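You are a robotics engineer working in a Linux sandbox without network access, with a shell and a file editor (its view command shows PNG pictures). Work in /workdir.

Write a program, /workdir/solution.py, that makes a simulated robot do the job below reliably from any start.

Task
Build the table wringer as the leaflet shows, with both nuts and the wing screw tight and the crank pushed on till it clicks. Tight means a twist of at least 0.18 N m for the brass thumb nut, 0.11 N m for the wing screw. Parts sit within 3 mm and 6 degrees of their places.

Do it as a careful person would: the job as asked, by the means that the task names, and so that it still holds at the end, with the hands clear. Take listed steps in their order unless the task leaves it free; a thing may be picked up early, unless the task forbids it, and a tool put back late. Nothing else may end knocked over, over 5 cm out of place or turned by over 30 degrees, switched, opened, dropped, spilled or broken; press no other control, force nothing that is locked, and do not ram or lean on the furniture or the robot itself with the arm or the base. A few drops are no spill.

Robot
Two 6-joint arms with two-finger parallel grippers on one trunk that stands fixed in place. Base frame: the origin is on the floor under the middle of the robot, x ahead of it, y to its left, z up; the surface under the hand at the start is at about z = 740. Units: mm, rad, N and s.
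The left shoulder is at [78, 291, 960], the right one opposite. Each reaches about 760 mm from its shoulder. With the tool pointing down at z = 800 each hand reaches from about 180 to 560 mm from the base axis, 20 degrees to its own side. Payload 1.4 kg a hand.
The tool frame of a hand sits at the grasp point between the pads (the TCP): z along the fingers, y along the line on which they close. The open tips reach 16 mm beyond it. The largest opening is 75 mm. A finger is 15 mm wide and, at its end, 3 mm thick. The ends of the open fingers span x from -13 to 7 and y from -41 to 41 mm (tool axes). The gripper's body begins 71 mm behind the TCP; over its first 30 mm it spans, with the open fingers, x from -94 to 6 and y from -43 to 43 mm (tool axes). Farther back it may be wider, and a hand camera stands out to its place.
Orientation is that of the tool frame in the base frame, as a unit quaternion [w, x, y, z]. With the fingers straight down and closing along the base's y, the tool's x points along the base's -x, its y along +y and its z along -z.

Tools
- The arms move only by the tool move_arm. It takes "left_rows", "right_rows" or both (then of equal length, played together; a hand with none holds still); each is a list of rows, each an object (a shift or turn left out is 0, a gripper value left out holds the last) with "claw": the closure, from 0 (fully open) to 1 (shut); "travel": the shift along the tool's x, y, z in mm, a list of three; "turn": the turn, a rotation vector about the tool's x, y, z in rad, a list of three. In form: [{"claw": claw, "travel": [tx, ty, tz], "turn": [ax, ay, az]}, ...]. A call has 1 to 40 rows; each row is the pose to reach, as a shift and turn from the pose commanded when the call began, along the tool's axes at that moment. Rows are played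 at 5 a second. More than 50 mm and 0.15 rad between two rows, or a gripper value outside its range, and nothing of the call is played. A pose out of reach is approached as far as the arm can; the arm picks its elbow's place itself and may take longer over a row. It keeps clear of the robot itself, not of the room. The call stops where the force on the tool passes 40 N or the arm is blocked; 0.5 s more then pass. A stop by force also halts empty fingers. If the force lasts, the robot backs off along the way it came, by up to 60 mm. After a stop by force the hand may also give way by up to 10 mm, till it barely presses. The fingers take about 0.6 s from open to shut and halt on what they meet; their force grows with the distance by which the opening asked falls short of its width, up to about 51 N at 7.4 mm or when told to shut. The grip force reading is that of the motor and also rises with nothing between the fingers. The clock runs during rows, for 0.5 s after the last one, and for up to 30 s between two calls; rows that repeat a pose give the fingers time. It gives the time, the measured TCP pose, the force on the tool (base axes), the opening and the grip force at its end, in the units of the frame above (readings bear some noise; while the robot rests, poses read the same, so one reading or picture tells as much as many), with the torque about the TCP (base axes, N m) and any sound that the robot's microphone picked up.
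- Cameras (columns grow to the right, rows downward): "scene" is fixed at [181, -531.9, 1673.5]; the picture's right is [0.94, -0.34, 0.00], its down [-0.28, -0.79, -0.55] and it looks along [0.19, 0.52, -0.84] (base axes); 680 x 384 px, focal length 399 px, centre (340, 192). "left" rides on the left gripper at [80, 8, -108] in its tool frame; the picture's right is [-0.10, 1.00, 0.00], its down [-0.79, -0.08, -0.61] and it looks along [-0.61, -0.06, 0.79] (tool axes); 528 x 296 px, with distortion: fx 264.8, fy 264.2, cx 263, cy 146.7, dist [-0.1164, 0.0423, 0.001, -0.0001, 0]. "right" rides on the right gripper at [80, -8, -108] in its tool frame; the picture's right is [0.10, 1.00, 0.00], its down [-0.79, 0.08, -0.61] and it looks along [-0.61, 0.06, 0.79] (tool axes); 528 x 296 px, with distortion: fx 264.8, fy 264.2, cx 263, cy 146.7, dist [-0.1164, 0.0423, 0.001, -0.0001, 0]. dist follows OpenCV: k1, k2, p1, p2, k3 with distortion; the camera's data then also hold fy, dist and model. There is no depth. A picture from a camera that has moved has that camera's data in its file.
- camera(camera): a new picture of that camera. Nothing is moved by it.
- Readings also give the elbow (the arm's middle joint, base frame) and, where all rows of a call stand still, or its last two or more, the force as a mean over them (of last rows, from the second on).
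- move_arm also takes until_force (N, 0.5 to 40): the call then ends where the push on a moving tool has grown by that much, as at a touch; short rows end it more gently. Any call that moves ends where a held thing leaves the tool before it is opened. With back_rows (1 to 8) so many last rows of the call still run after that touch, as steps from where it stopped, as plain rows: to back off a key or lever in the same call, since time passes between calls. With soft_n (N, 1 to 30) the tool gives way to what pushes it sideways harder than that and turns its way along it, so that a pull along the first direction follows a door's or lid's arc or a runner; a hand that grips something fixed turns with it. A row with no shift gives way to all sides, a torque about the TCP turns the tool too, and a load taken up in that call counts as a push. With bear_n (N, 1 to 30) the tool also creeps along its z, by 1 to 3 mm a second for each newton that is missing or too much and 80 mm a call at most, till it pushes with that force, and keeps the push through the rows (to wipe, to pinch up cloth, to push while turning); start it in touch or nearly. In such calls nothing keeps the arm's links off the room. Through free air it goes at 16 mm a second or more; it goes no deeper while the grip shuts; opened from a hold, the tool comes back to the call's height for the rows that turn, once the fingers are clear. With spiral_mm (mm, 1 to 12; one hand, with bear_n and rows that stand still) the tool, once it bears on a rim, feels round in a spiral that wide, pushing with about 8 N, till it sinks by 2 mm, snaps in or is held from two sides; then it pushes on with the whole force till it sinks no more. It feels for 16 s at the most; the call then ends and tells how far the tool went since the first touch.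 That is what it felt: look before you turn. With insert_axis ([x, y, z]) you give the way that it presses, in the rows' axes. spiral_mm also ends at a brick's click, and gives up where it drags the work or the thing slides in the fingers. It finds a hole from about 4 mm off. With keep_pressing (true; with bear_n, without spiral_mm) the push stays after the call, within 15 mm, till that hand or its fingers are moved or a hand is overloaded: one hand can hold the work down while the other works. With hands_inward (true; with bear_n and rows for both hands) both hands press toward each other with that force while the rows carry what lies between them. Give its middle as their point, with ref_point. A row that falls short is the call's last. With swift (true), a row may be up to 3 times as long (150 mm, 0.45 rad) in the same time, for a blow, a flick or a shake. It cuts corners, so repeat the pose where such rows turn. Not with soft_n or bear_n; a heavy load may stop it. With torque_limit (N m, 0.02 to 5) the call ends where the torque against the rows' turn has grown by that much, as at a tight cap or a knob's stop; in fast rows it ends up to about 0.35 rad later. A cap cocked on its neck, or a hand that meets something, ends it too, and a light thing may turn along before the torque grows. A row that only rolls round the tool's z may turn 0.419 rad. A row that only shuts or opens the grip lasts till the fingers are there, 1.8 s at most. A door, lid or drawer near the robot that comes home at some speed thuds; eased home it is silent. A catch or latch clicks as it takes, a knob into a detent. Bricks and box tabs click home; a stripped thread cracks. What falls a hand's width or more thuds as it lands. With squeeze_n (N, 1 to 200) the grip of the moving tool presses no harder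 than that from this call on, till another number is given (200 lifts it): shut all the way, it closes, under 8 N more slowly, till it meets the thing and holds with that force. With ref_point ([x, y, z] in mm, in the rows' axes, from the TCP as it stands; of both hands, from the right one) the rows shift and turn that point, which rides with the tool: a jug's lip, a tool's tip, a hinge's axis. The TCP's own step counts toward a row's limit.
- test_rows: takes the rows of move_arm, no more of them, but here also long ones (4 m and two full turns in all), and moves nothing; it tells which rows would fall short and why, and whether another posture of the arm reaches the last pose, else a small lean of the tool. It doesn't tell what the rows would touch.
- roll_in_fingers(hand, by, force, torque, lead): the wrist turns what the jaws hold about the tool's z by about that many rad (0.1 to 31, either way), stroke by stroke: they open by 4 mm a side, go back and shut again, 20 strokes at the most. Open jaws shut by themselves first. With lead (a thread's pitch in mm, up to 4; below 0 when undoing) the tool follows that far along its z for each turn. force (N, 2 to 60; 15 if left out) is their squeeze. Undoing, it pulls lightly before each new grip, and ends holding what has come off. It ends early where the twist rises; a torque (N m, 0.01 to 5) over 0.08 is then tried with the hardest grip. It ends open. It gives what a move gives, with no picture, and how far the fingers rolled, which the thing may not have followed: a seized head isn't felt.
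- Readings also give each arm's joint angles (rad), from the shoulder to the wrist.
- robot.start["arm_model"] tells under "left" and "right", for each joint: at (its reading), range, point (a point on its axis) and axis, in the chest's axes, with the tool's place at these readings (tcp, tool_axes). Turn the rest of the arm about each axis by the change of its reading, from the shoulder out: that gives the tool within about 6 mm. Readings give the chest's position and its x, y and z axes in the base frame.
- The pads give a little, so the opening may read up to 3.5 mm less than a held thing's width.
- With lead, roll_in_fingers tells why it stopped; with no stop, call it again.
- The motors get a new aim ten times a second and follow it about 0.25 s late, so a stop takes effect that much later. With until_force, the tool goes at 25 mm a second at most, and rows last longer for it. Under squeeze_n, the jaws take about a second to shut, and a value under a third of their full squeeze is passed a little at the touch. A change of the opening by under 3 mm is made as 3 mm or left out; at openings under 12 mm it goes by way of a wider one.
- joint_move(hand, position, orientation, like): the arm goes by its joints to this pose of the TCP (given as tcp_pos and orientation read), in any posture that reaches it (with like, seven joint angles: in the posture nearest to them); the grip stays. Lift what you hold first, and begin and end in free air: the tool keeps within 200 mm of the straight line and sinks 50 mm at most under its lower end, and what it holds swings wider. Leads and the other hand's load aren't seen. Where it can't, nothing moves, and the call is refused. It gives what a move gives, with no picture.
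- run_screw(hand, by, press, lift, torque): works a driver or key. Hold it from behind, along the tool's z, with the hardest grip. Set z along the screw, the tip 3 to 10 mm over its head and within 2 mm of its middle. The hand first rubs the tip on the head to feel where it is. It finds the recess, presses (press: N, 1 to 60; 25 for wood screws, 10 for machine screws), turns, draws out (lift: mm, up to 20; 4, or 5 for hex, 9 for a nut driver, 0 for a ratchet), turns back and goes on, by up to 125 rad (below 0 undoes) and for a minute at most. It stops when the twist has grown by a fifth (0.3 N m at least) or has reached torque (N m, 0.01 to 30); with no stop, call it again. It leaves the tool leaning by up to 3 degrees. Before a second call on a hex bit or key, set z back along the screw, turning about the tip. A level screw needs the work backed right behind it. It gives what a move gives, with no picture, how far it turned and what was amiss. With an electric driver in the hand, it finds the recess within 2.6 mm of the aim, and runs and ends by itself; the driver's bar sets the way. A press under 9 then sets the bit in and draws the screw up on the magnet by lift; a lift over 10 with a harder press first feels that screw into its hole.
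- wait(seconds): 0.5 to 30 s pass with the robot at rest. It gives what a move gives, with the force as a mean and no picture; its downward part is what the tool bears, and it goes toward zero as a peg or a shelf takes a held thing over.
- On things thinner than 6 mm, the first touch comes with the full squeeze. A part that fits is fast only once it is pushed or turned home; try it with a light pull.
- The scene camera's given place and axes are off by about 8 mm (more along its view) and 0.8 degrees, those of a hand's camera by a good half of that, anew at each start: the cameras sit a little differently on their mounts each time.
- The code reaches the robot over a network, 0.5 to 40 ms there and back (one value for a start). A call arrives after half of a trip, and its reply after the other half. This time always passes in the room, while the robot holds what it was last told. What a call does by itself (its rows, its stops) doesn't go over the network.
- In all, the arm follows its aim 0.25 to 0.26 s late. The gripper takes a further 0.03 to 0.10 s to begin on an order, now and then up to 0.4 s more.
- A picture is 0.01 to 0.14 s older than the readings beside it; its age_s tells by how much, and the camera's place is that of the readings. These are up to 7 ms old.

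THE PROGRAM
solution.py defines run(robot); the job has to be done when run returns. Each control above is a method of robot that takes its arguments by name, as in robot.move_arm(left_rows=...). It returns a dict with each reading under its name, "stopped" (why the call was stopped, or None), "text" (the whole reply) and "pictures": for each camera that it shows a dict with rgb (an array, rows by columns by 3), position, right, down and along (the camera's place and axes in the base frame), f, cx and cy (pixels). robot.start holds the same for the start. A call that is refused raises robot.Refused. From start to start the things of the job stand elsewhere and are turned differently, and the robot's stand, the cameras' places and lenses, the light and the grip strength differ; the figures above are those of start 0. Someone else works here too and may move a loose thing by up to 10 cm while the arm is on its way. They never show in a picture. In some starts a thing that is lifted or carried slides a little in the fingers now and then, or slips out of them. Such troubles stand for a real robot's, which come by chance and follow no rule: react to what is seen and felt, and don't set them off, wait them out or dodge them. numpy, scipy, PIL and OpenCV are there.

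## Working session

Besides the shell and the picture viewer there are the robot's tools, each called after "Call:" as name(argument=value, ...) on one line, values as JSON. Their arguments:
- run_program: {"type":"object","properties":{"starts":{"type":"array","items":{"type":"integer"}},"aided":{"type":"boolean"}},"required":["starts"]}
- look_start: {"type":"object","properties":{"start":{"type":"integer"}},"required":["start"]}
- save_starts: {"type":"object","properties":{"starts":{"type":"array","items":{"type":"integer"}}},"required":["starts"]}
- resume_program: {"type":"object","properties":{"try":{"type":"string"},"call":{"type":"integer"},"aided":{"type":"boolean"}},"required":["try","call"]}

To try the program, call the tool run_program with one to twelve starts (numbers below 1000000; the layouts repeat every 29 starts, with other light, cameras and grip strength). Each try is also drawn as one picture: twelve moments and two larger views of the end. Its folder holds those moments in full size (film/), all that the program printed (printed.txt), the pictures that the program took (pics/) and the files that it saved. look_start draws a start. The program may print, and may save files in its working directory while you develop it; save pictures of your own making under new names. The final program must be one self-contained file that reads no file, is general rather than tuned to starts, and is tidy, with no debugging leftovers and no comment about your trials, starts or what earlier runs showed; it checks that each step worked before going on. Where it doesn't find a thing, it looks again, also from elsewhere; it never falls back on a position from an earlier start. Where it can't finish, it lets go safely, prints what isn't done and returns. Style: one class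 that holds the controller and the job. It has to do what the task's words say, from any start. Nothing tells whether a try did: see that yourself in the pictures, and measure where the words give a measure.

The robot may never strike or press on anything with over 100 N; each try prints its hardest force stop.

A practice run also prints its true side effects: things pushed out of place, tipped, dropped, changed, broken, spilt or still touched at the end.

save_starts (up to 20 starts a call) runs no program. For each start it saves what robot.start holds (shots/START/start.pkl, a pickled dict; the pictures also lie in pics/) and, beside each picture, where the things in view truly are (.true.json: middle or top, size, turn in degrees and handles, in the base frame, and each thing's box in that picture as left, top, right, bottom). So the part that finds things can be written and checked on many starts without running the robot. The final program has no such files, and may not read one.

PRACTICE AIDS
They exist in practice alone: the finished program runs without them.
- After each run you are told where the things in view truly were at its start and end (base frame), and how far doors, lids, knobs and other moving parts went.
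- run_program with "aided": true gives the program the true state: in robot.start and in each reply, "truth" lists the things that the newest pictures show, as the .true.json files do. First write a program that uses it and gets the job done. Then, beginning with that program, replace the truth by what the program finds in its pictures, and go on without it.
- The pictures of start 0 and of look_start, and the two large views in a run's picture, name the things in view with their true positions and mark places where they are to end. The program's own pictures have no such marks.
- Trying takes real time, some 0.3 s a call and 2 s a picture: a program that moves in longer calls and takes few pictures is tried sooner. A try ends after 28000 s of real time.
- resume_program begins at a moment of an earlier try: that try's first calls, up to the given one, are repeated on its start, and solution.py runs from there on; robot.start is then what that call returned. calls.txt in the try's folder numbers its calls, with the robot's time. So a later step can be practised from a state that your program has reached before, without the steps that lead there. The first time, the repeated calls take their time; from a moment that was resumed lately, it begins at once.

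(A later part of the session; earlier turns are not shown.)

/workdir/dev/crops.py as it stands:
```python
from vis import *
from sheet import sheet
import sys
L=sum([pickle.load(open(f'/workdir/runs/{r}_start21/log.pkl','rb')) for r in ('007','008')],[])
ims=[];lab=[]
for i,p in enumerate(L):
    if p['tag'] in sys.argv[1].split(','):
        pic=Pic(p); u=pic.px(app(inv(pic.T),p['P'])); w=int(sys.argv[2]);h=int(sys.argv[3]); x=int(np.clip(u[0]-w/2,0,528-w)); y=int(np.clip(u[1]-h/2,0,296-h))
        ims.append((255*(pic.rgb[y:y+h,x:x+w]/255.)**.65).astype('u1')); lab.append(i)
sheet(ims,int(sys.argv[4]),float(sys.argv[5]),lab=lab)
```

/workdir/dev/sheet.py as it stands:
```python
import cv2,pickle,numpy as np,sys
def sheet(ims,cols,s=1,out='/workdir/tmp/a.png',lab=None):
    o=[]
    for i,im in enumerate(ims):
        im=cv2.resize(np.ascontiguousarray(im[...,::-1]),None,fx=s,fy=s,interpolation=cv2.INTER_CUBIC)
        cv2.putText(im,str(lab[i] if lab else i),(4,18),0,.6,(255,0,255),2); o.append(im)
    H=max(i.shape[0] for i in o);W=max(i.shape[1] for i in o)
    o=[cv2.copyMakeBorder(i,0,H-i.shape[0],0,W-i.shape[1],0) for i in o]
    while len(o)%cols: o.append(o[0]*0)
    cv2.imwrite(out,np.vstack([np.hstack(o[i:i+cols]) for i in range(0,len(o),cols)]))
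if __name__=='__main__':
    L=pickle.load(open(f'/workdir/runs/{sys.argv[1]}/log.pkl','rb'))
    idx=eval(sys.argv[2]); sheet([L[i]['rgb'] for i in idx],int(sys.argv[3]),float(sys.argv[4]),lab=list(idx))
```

```bash
cd /workdir/dev; python3 pm.py collar,guide,nut,board,beam,spring 2>&1 | tail -60
```

```text
/workdir/dev/vis.py:159: RuntimeWarning: invalid value encountered in sqrt
  if v: print({k:round(P[k],2) for k in names},'\nsd',np.sqrt(np.diag(np.linalg.inv(A))),'\nq',np.array(qs))
collar
{'r': 5.99, 'h': 2.72} 
sd [nan nan] 
q [1.   0.66 0.32 0.68 0.51 0.97]
[[ 419.  391.  424.  423.  409.  431.]
 [-321. -322. -323. -292. -340. -319.]
 [ 798.  775.  728.  772.  754.  790.]]
guide
{'z': 21.85, 'h': 4.37} 
sd [4.47 0.05] 
q [1.   0.96 0.97 0.98 0.98 0.94]
[[ 504.  511.  510.  507.  512.  505.]
 [-297. -300. -296. -300. -298. -297.]
 [ 735.  739.  739.  738.  741.  736.]]
nut
{'z0': 5.54, 'h': 4.28} 
sd [0.23 0.06] 
q [1.   0.96 0.91 0.9  0.98 0.93]
[[ 524.  534.  528.  527.  531.  525.]
 [-154. -153. -144. -154. -149. -144.]
 [ 725.  737.  735.  737.  741.  728.]]
board
{'y': 25.03, 'z': 11.9, 'hx': 60.14, 'h': 4.69} 
sd [0.1  0.29 0.16 0.09] 
q [0.99 0.95 0.92 0.96]
[[ 549.  558.  555.  552.]
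 [-415. -417. -411. -418.]
 [ 733.  735.  737.  738.]]
beam
{'y': 27.07, 'z': 15.92, 'zb': 20.16, 'r': 10.42, 'hb': 4.46, 'hx': 99.95, 'hy': 16.55, 'h': 4.44} 
sd [0.08 0.45 0.51 0.06 0.06 0.16 0.13 0.08] 
q [1.   0.99 0.99 0.99 1.   0.96 0.85 0.9  0.97 0.97]
[[219. 221. 232. 216. 231. 230. 234. 232. 231. 227.]
 [237. 228. 252. 236. 232. 241. 246. 254. 245. 237.]
 [742. 742. 737. 743. 736. 730. 730. 731. 726. 746.]]
spring
{'y': 7.92, 'z0': 20.16, 'x1': 13.2, 'x2': 71.37, 'z2': 14.43, 't': -0.59} 
sd [0.03 0.07 2.37 1.98  nan 0.15] 
q [0.86 0.94 0.41 0.87 0.77 0.3  0.46 0.9  0.98 0.67 0.88 0.93 0.51 0.81]
[[273. 267. 258. 266. 295. 327. 301. 286. 289. 281. 288. 284. 269. 293.]
 [121. 111. 144. 109. 138.  71.  95. 111. 112. 122. 109. 111. 156. 126.]
 [713. 747. 781. 733. 668. 646. 693. 701. 695. 720. 713. 699. 733. 791.]]
```

View /workdir/tmp/a.png

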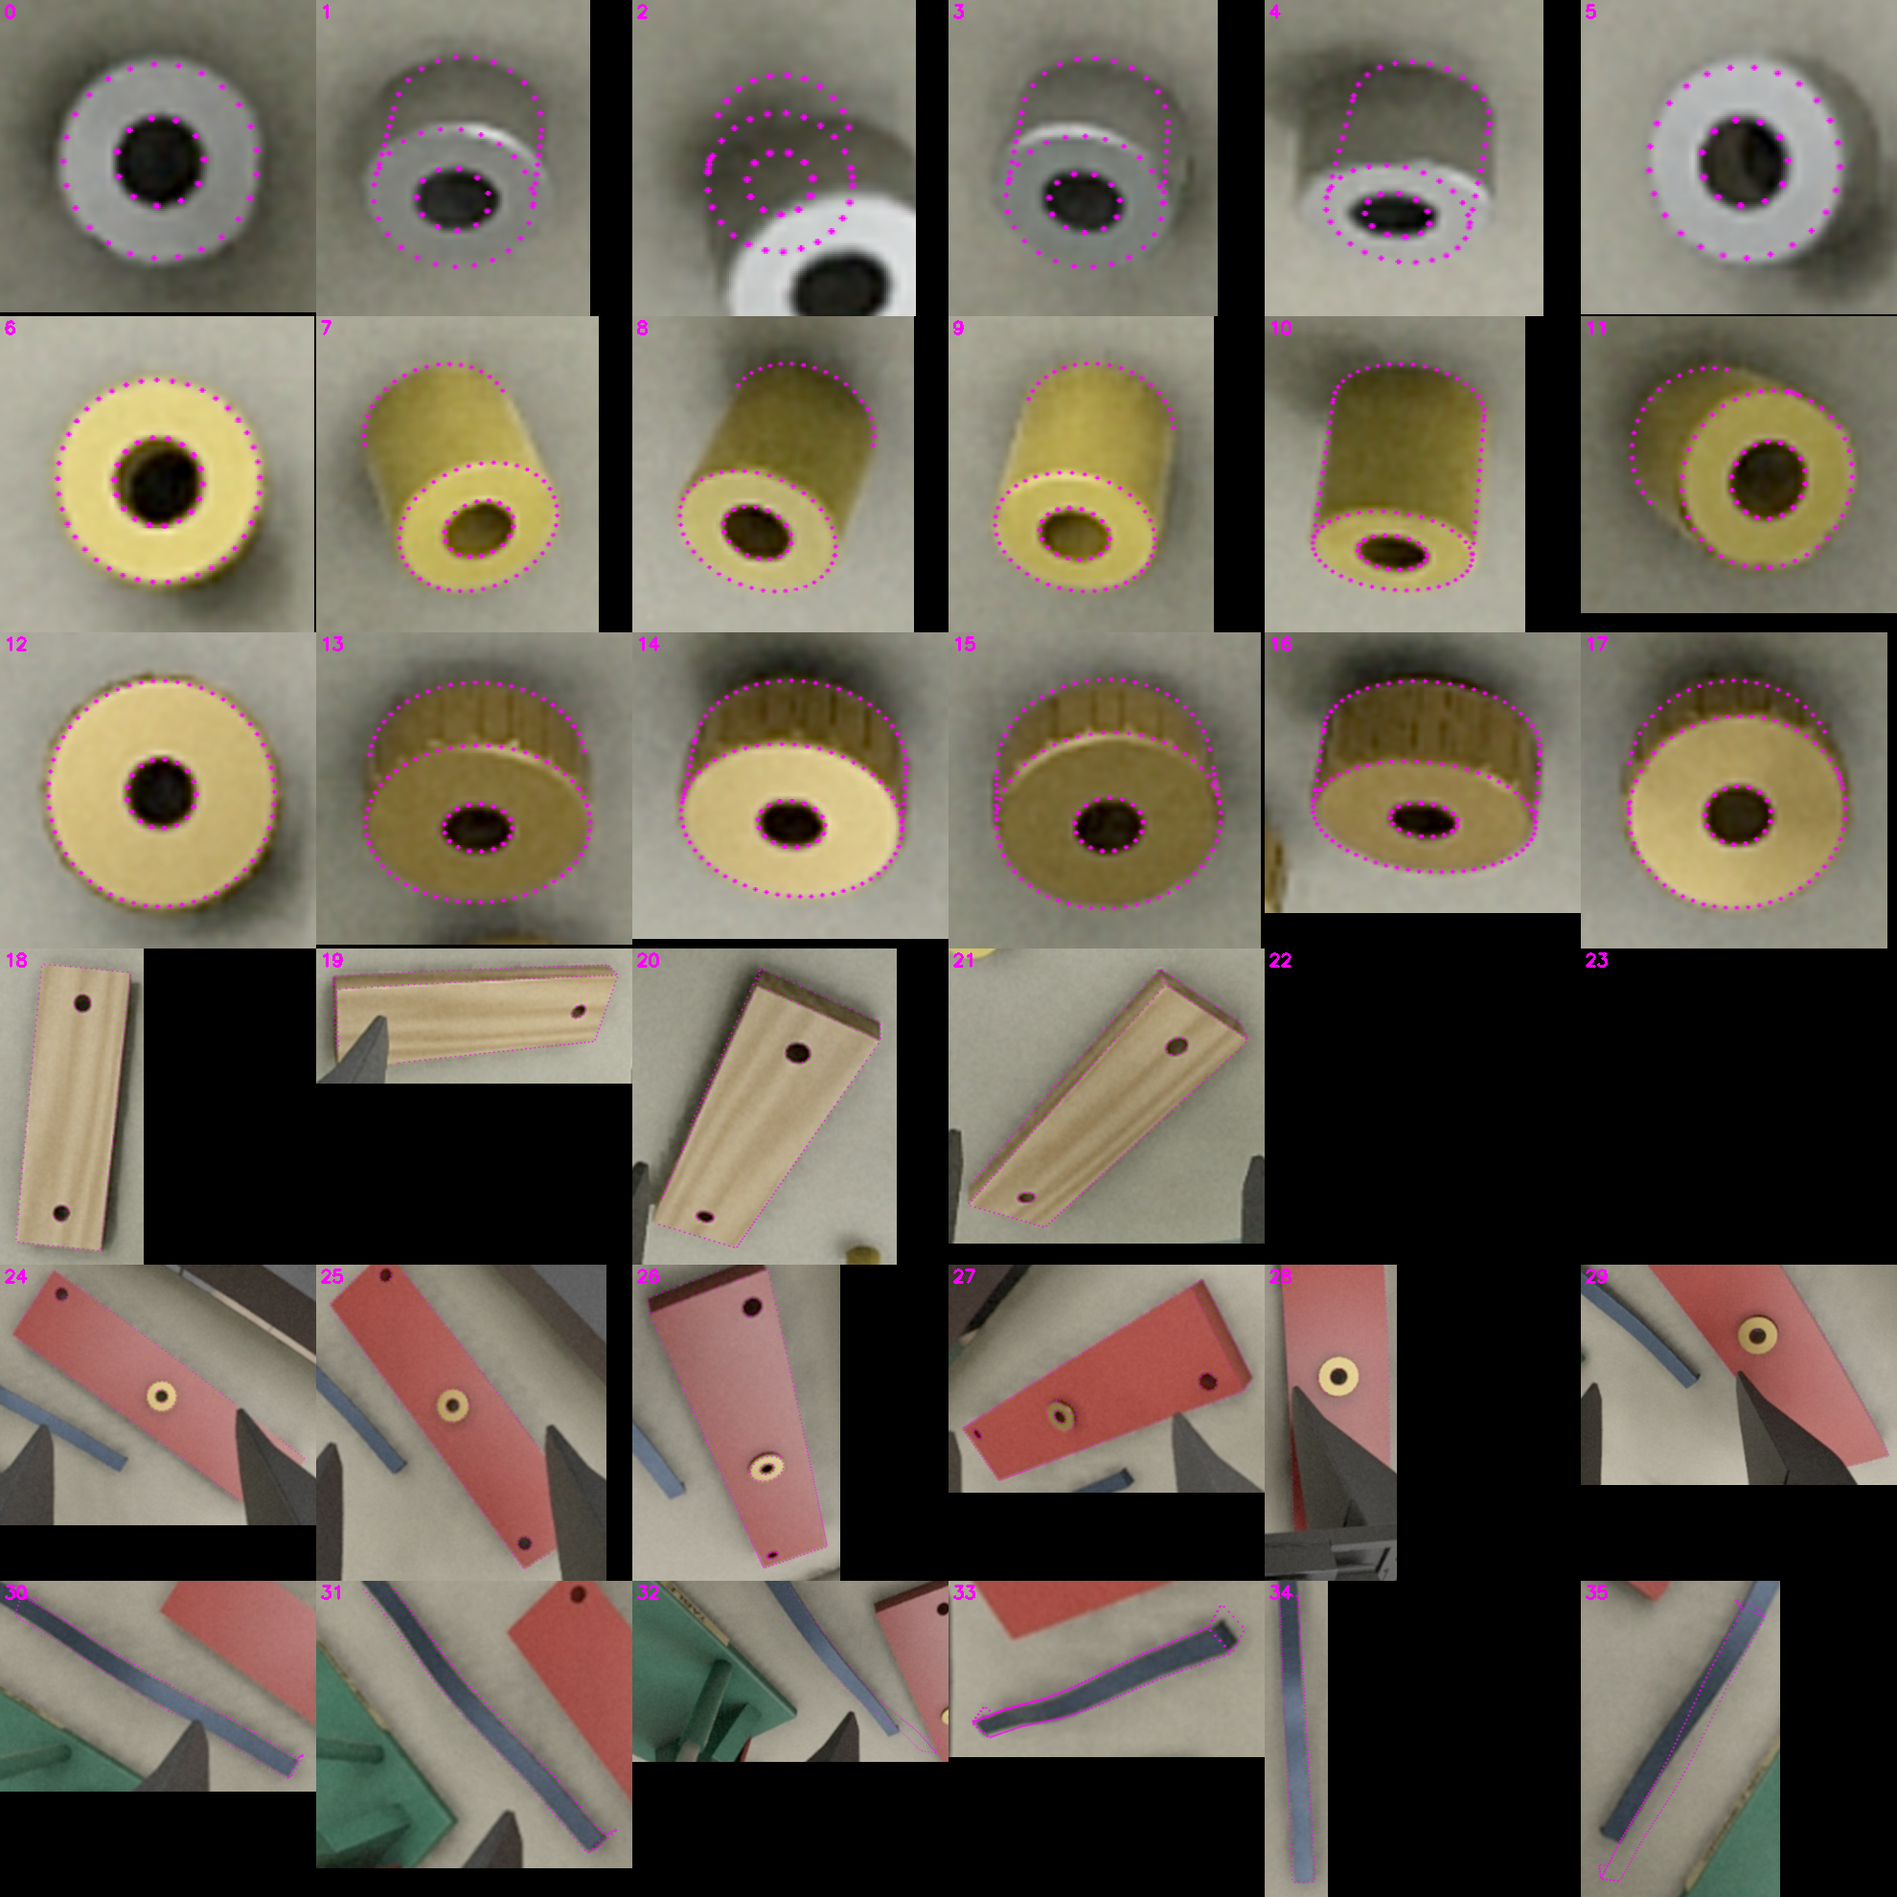

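```bash
cd /workdir/dev; python3 - <<'E'
import pickle,collections
L=sum([pickle.load(open(f'/workdir/runs/{r}_start21/log.pkl','rb')) for r in ('007','008')],[])
print(collections.Counter(p['tag'] for p in L))
E
python3 crops.py crank,wing,holder 240 170 6 1.35; cp ../tmp/a.png ../tmp/b.png; python3 crops.py spring,springend 528 296 3 1.2
```

```text
Counter({'rollend': 6, 'holder': 6, 'bearing': 6, 'springend': 6, 'block': 6, 'crank': 6, 'wing': 6, 'collar': 6, 'guide': 6, 'nut': 6, 'pan': 4, 'roller': 4, 'beam': 4, 'spring': 4, 'board': 4, '': 2})
```

View /workdir/tmp/b.png

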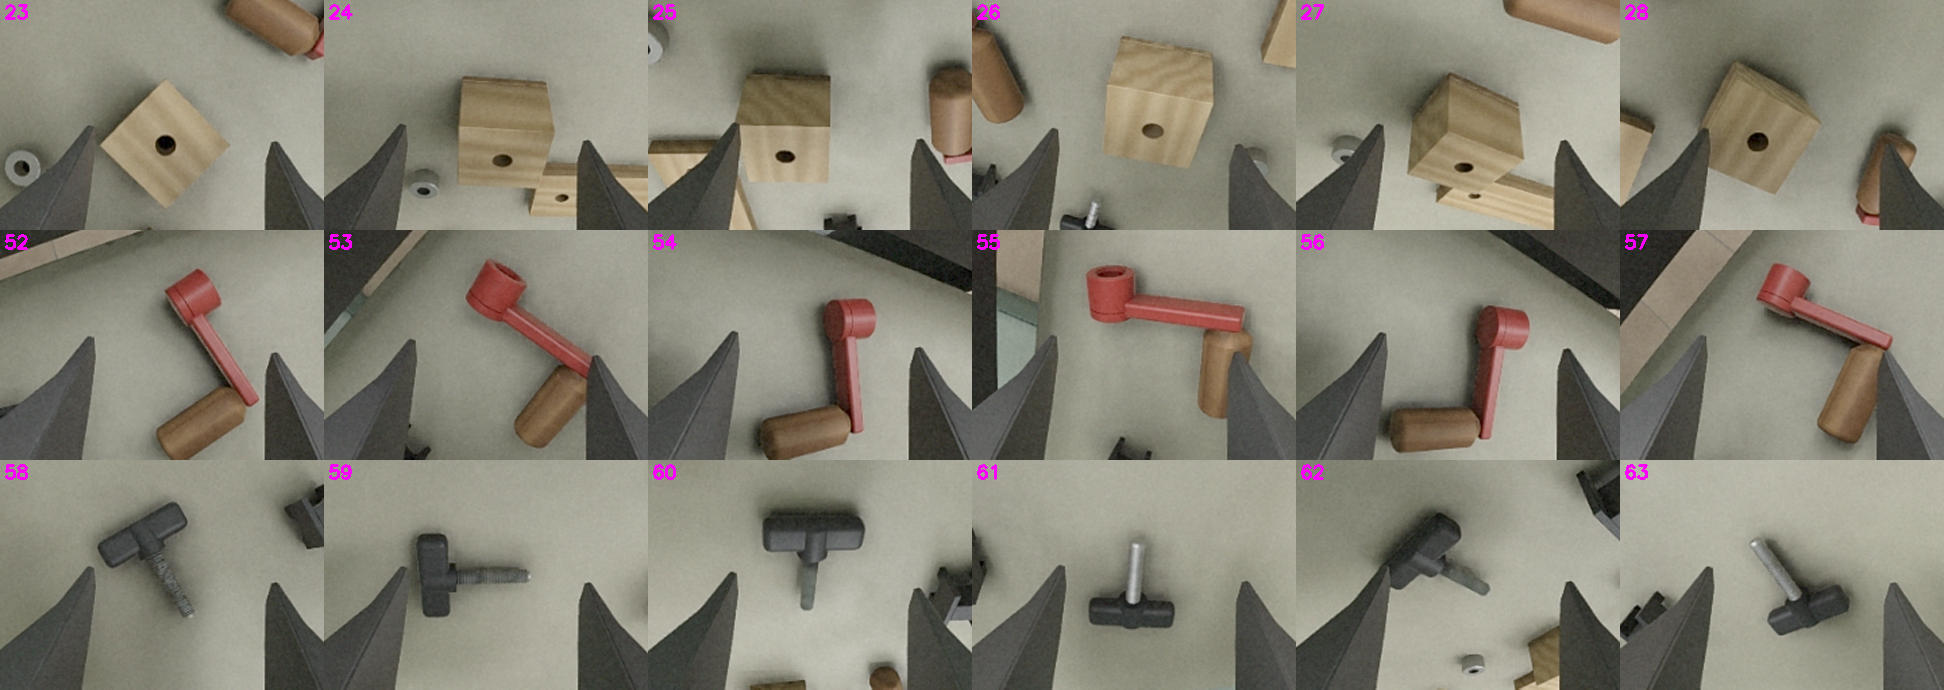

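View /workdir/tmp/a.png

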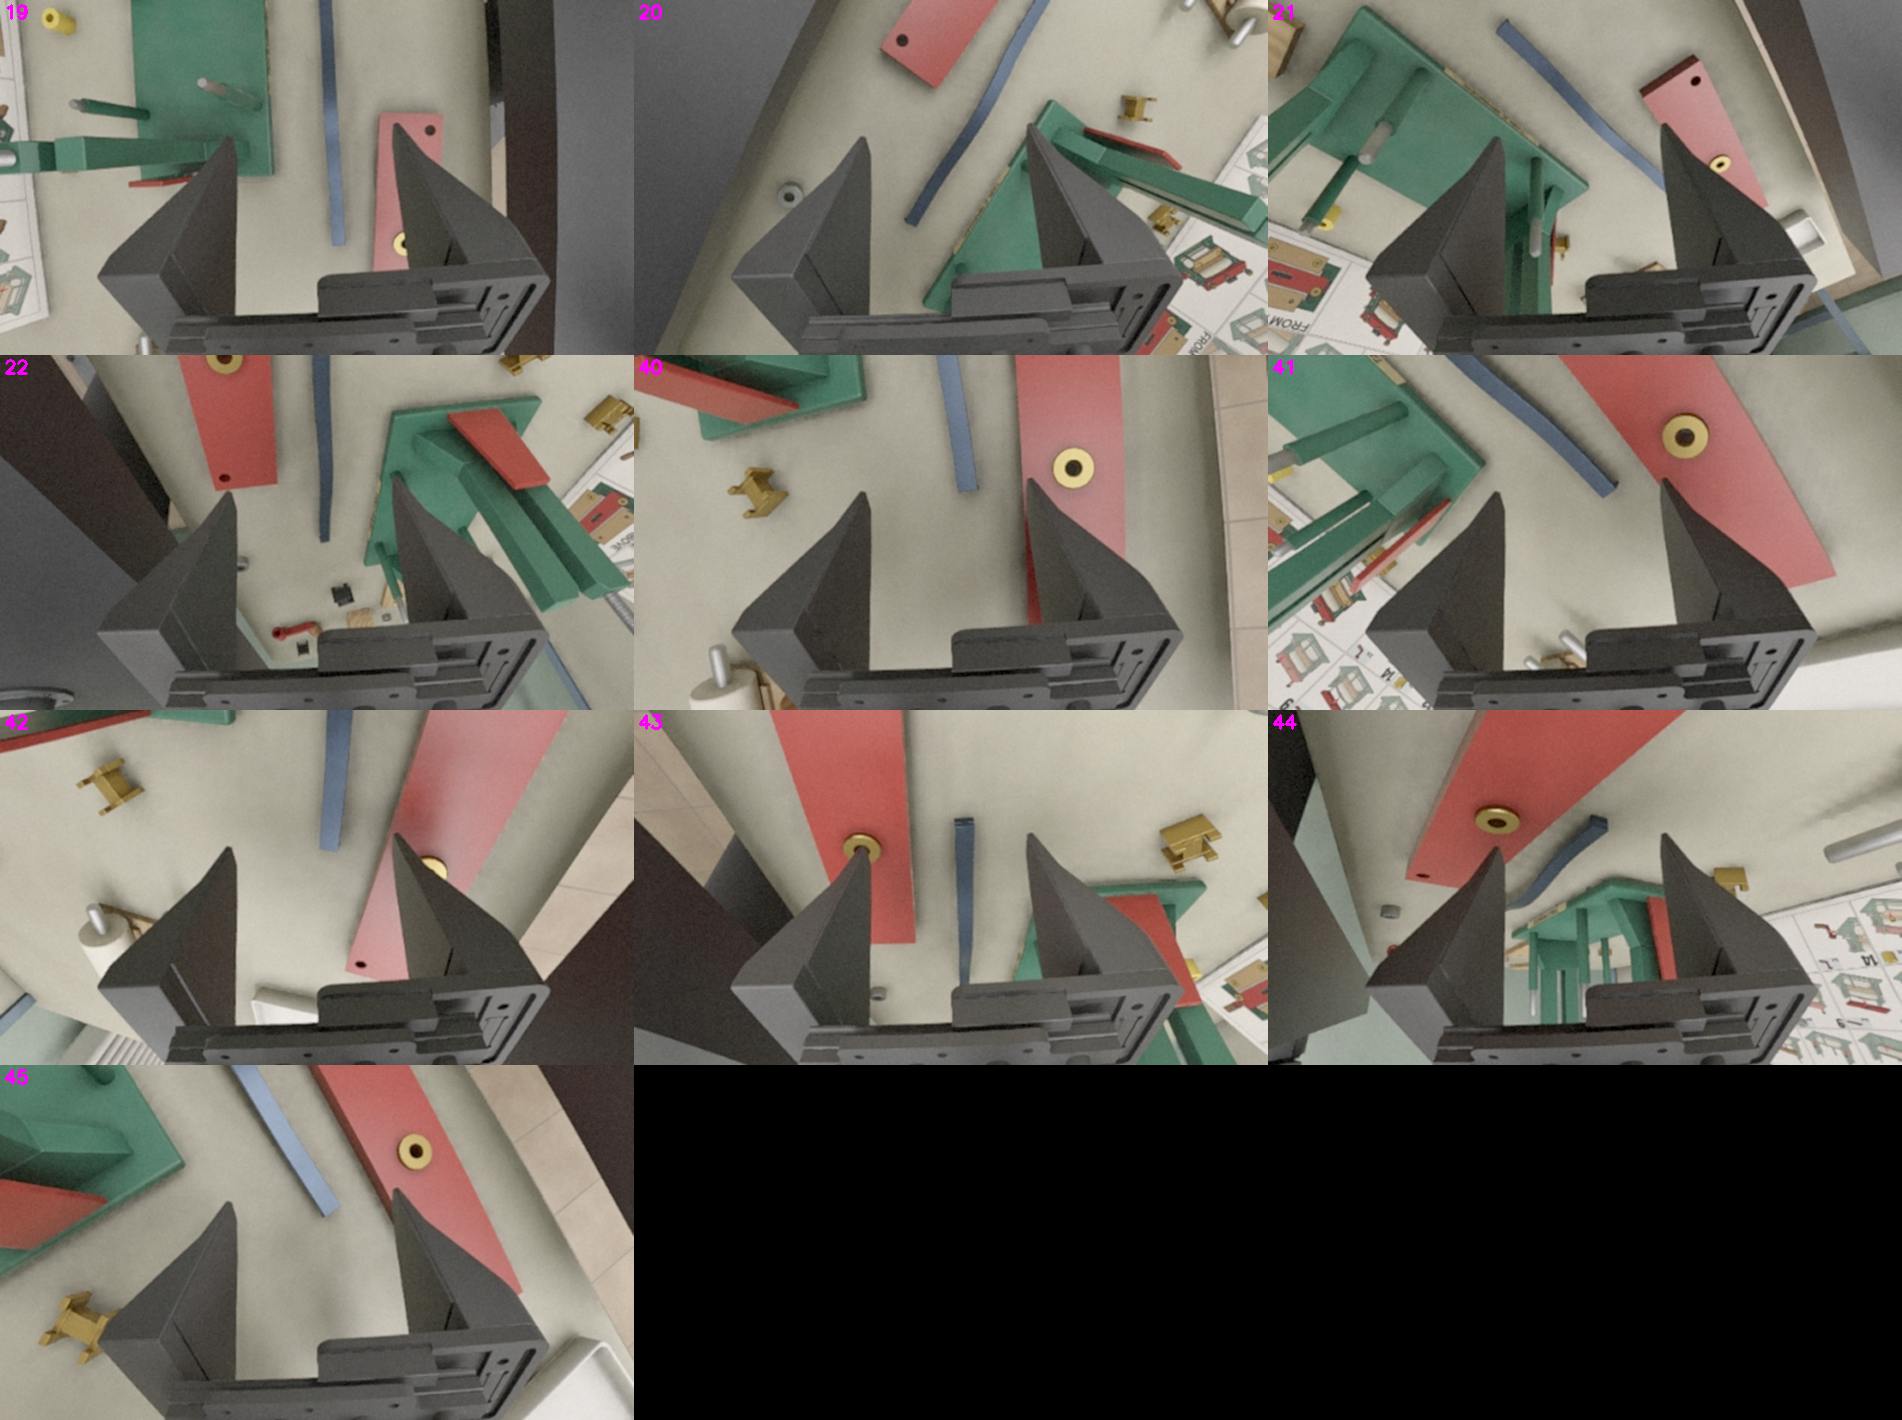

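```bash
cd /workdir/dev; python3 - <<'E'
from sheet import *
import glob
ims=[];lab=[]
for d in sorted(glob.glob('/workdir/runs/015_start*')):
    L=pickle.load(open(d+'/log.pkl','rb'))
    for i in (7,8,17): ims.append(L[i]['rgb']); lab.append(d[-2:])
sheet(ims[:24],3,1.1,lab=lab)
p=L[7]; print({k:v for k,v in p.items() if k not in('rgb','truth','read')}); print(p['read']); print(p['truth'][0] if p['truth'] else None)
E
```

```text
{'position': array([ 160.1,  166.8, 1124.8]), 'right': array([0.4416, 0.8972, 0.    ]), 'down': array([ 0.6818, -0.3356,  0.65  ]), 'along': array([ 0.5832, -0.287 , -0.7599]), 'f': 264.8, 'cx': 263.0, 'cy': 146.7, 'fy': 264.2, 'dist': array([-1.164e-01,  4.230e-02,  1.000e-03, -1.000e-04,  0.000e+00]), 'model': 'radial', 'age_s': 0.048, 'cam': 'left', 'tag': 'survey'}
{'stopped': None, 'time': 12.2, 'left_tcp_pos': [237.0, 129.3, 1020.6], 'left_orientation': [0.024, 0.179, 0.984, -0.007], 'left_force': [-1.8, 2.8, -1.0], 'left_mean force': [-3.12, 1.73, -2.49], 'left_torque': [-0.06, 0.04, -0.05], 'left_width': 74.7, 'left_grasp_force': 0.0, 'left_joint angles': [0.714, 0.023, 0.0, 1.634, 1.438, 1.583, 0.354], 'left_elbow': [80.0, 283.0, 1223.9], 'right_tcp_pos': [241.6, -481.4, 1019.0], 'right_orientation': [0.025, 0.176, 0.984, -0.008], 'right_force': [-0.1, 0.0, 0.0], 'right_mean force': [-0.16, -0.25, -0.28], 'right_torque': [0.03, 0.0, 0.02], 'right_width': 75.0, 'right_grasp_force': 0.1, 'right_joint angles': [-0.73, 0.058, 0.0, 1.602, 1.429, 1.559, -0.377], 'right_elbow': [86.0, -322.9, 1224.0], "left joints allow a turn about the tool's z of": [2.618, -1.745], "right joints allow a turn about the tool's z of": [2.618, -1.745], 'chest position': [-0.2, -0.2, 960.0], 'chest axes': [[1.0, 0.0, 0.0], [0.0, 1.0, 0.0], [0.0, 0.0, 1.0]]}
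{'name': 'wringer frame', 'centre': [532.0, 84.0, 849.0], 'size': [242.0, 140.0, 218.0], 'yaw': -95.0, 'tilt': 0, 'foot_top_z': [740.0, 958.0]}
```

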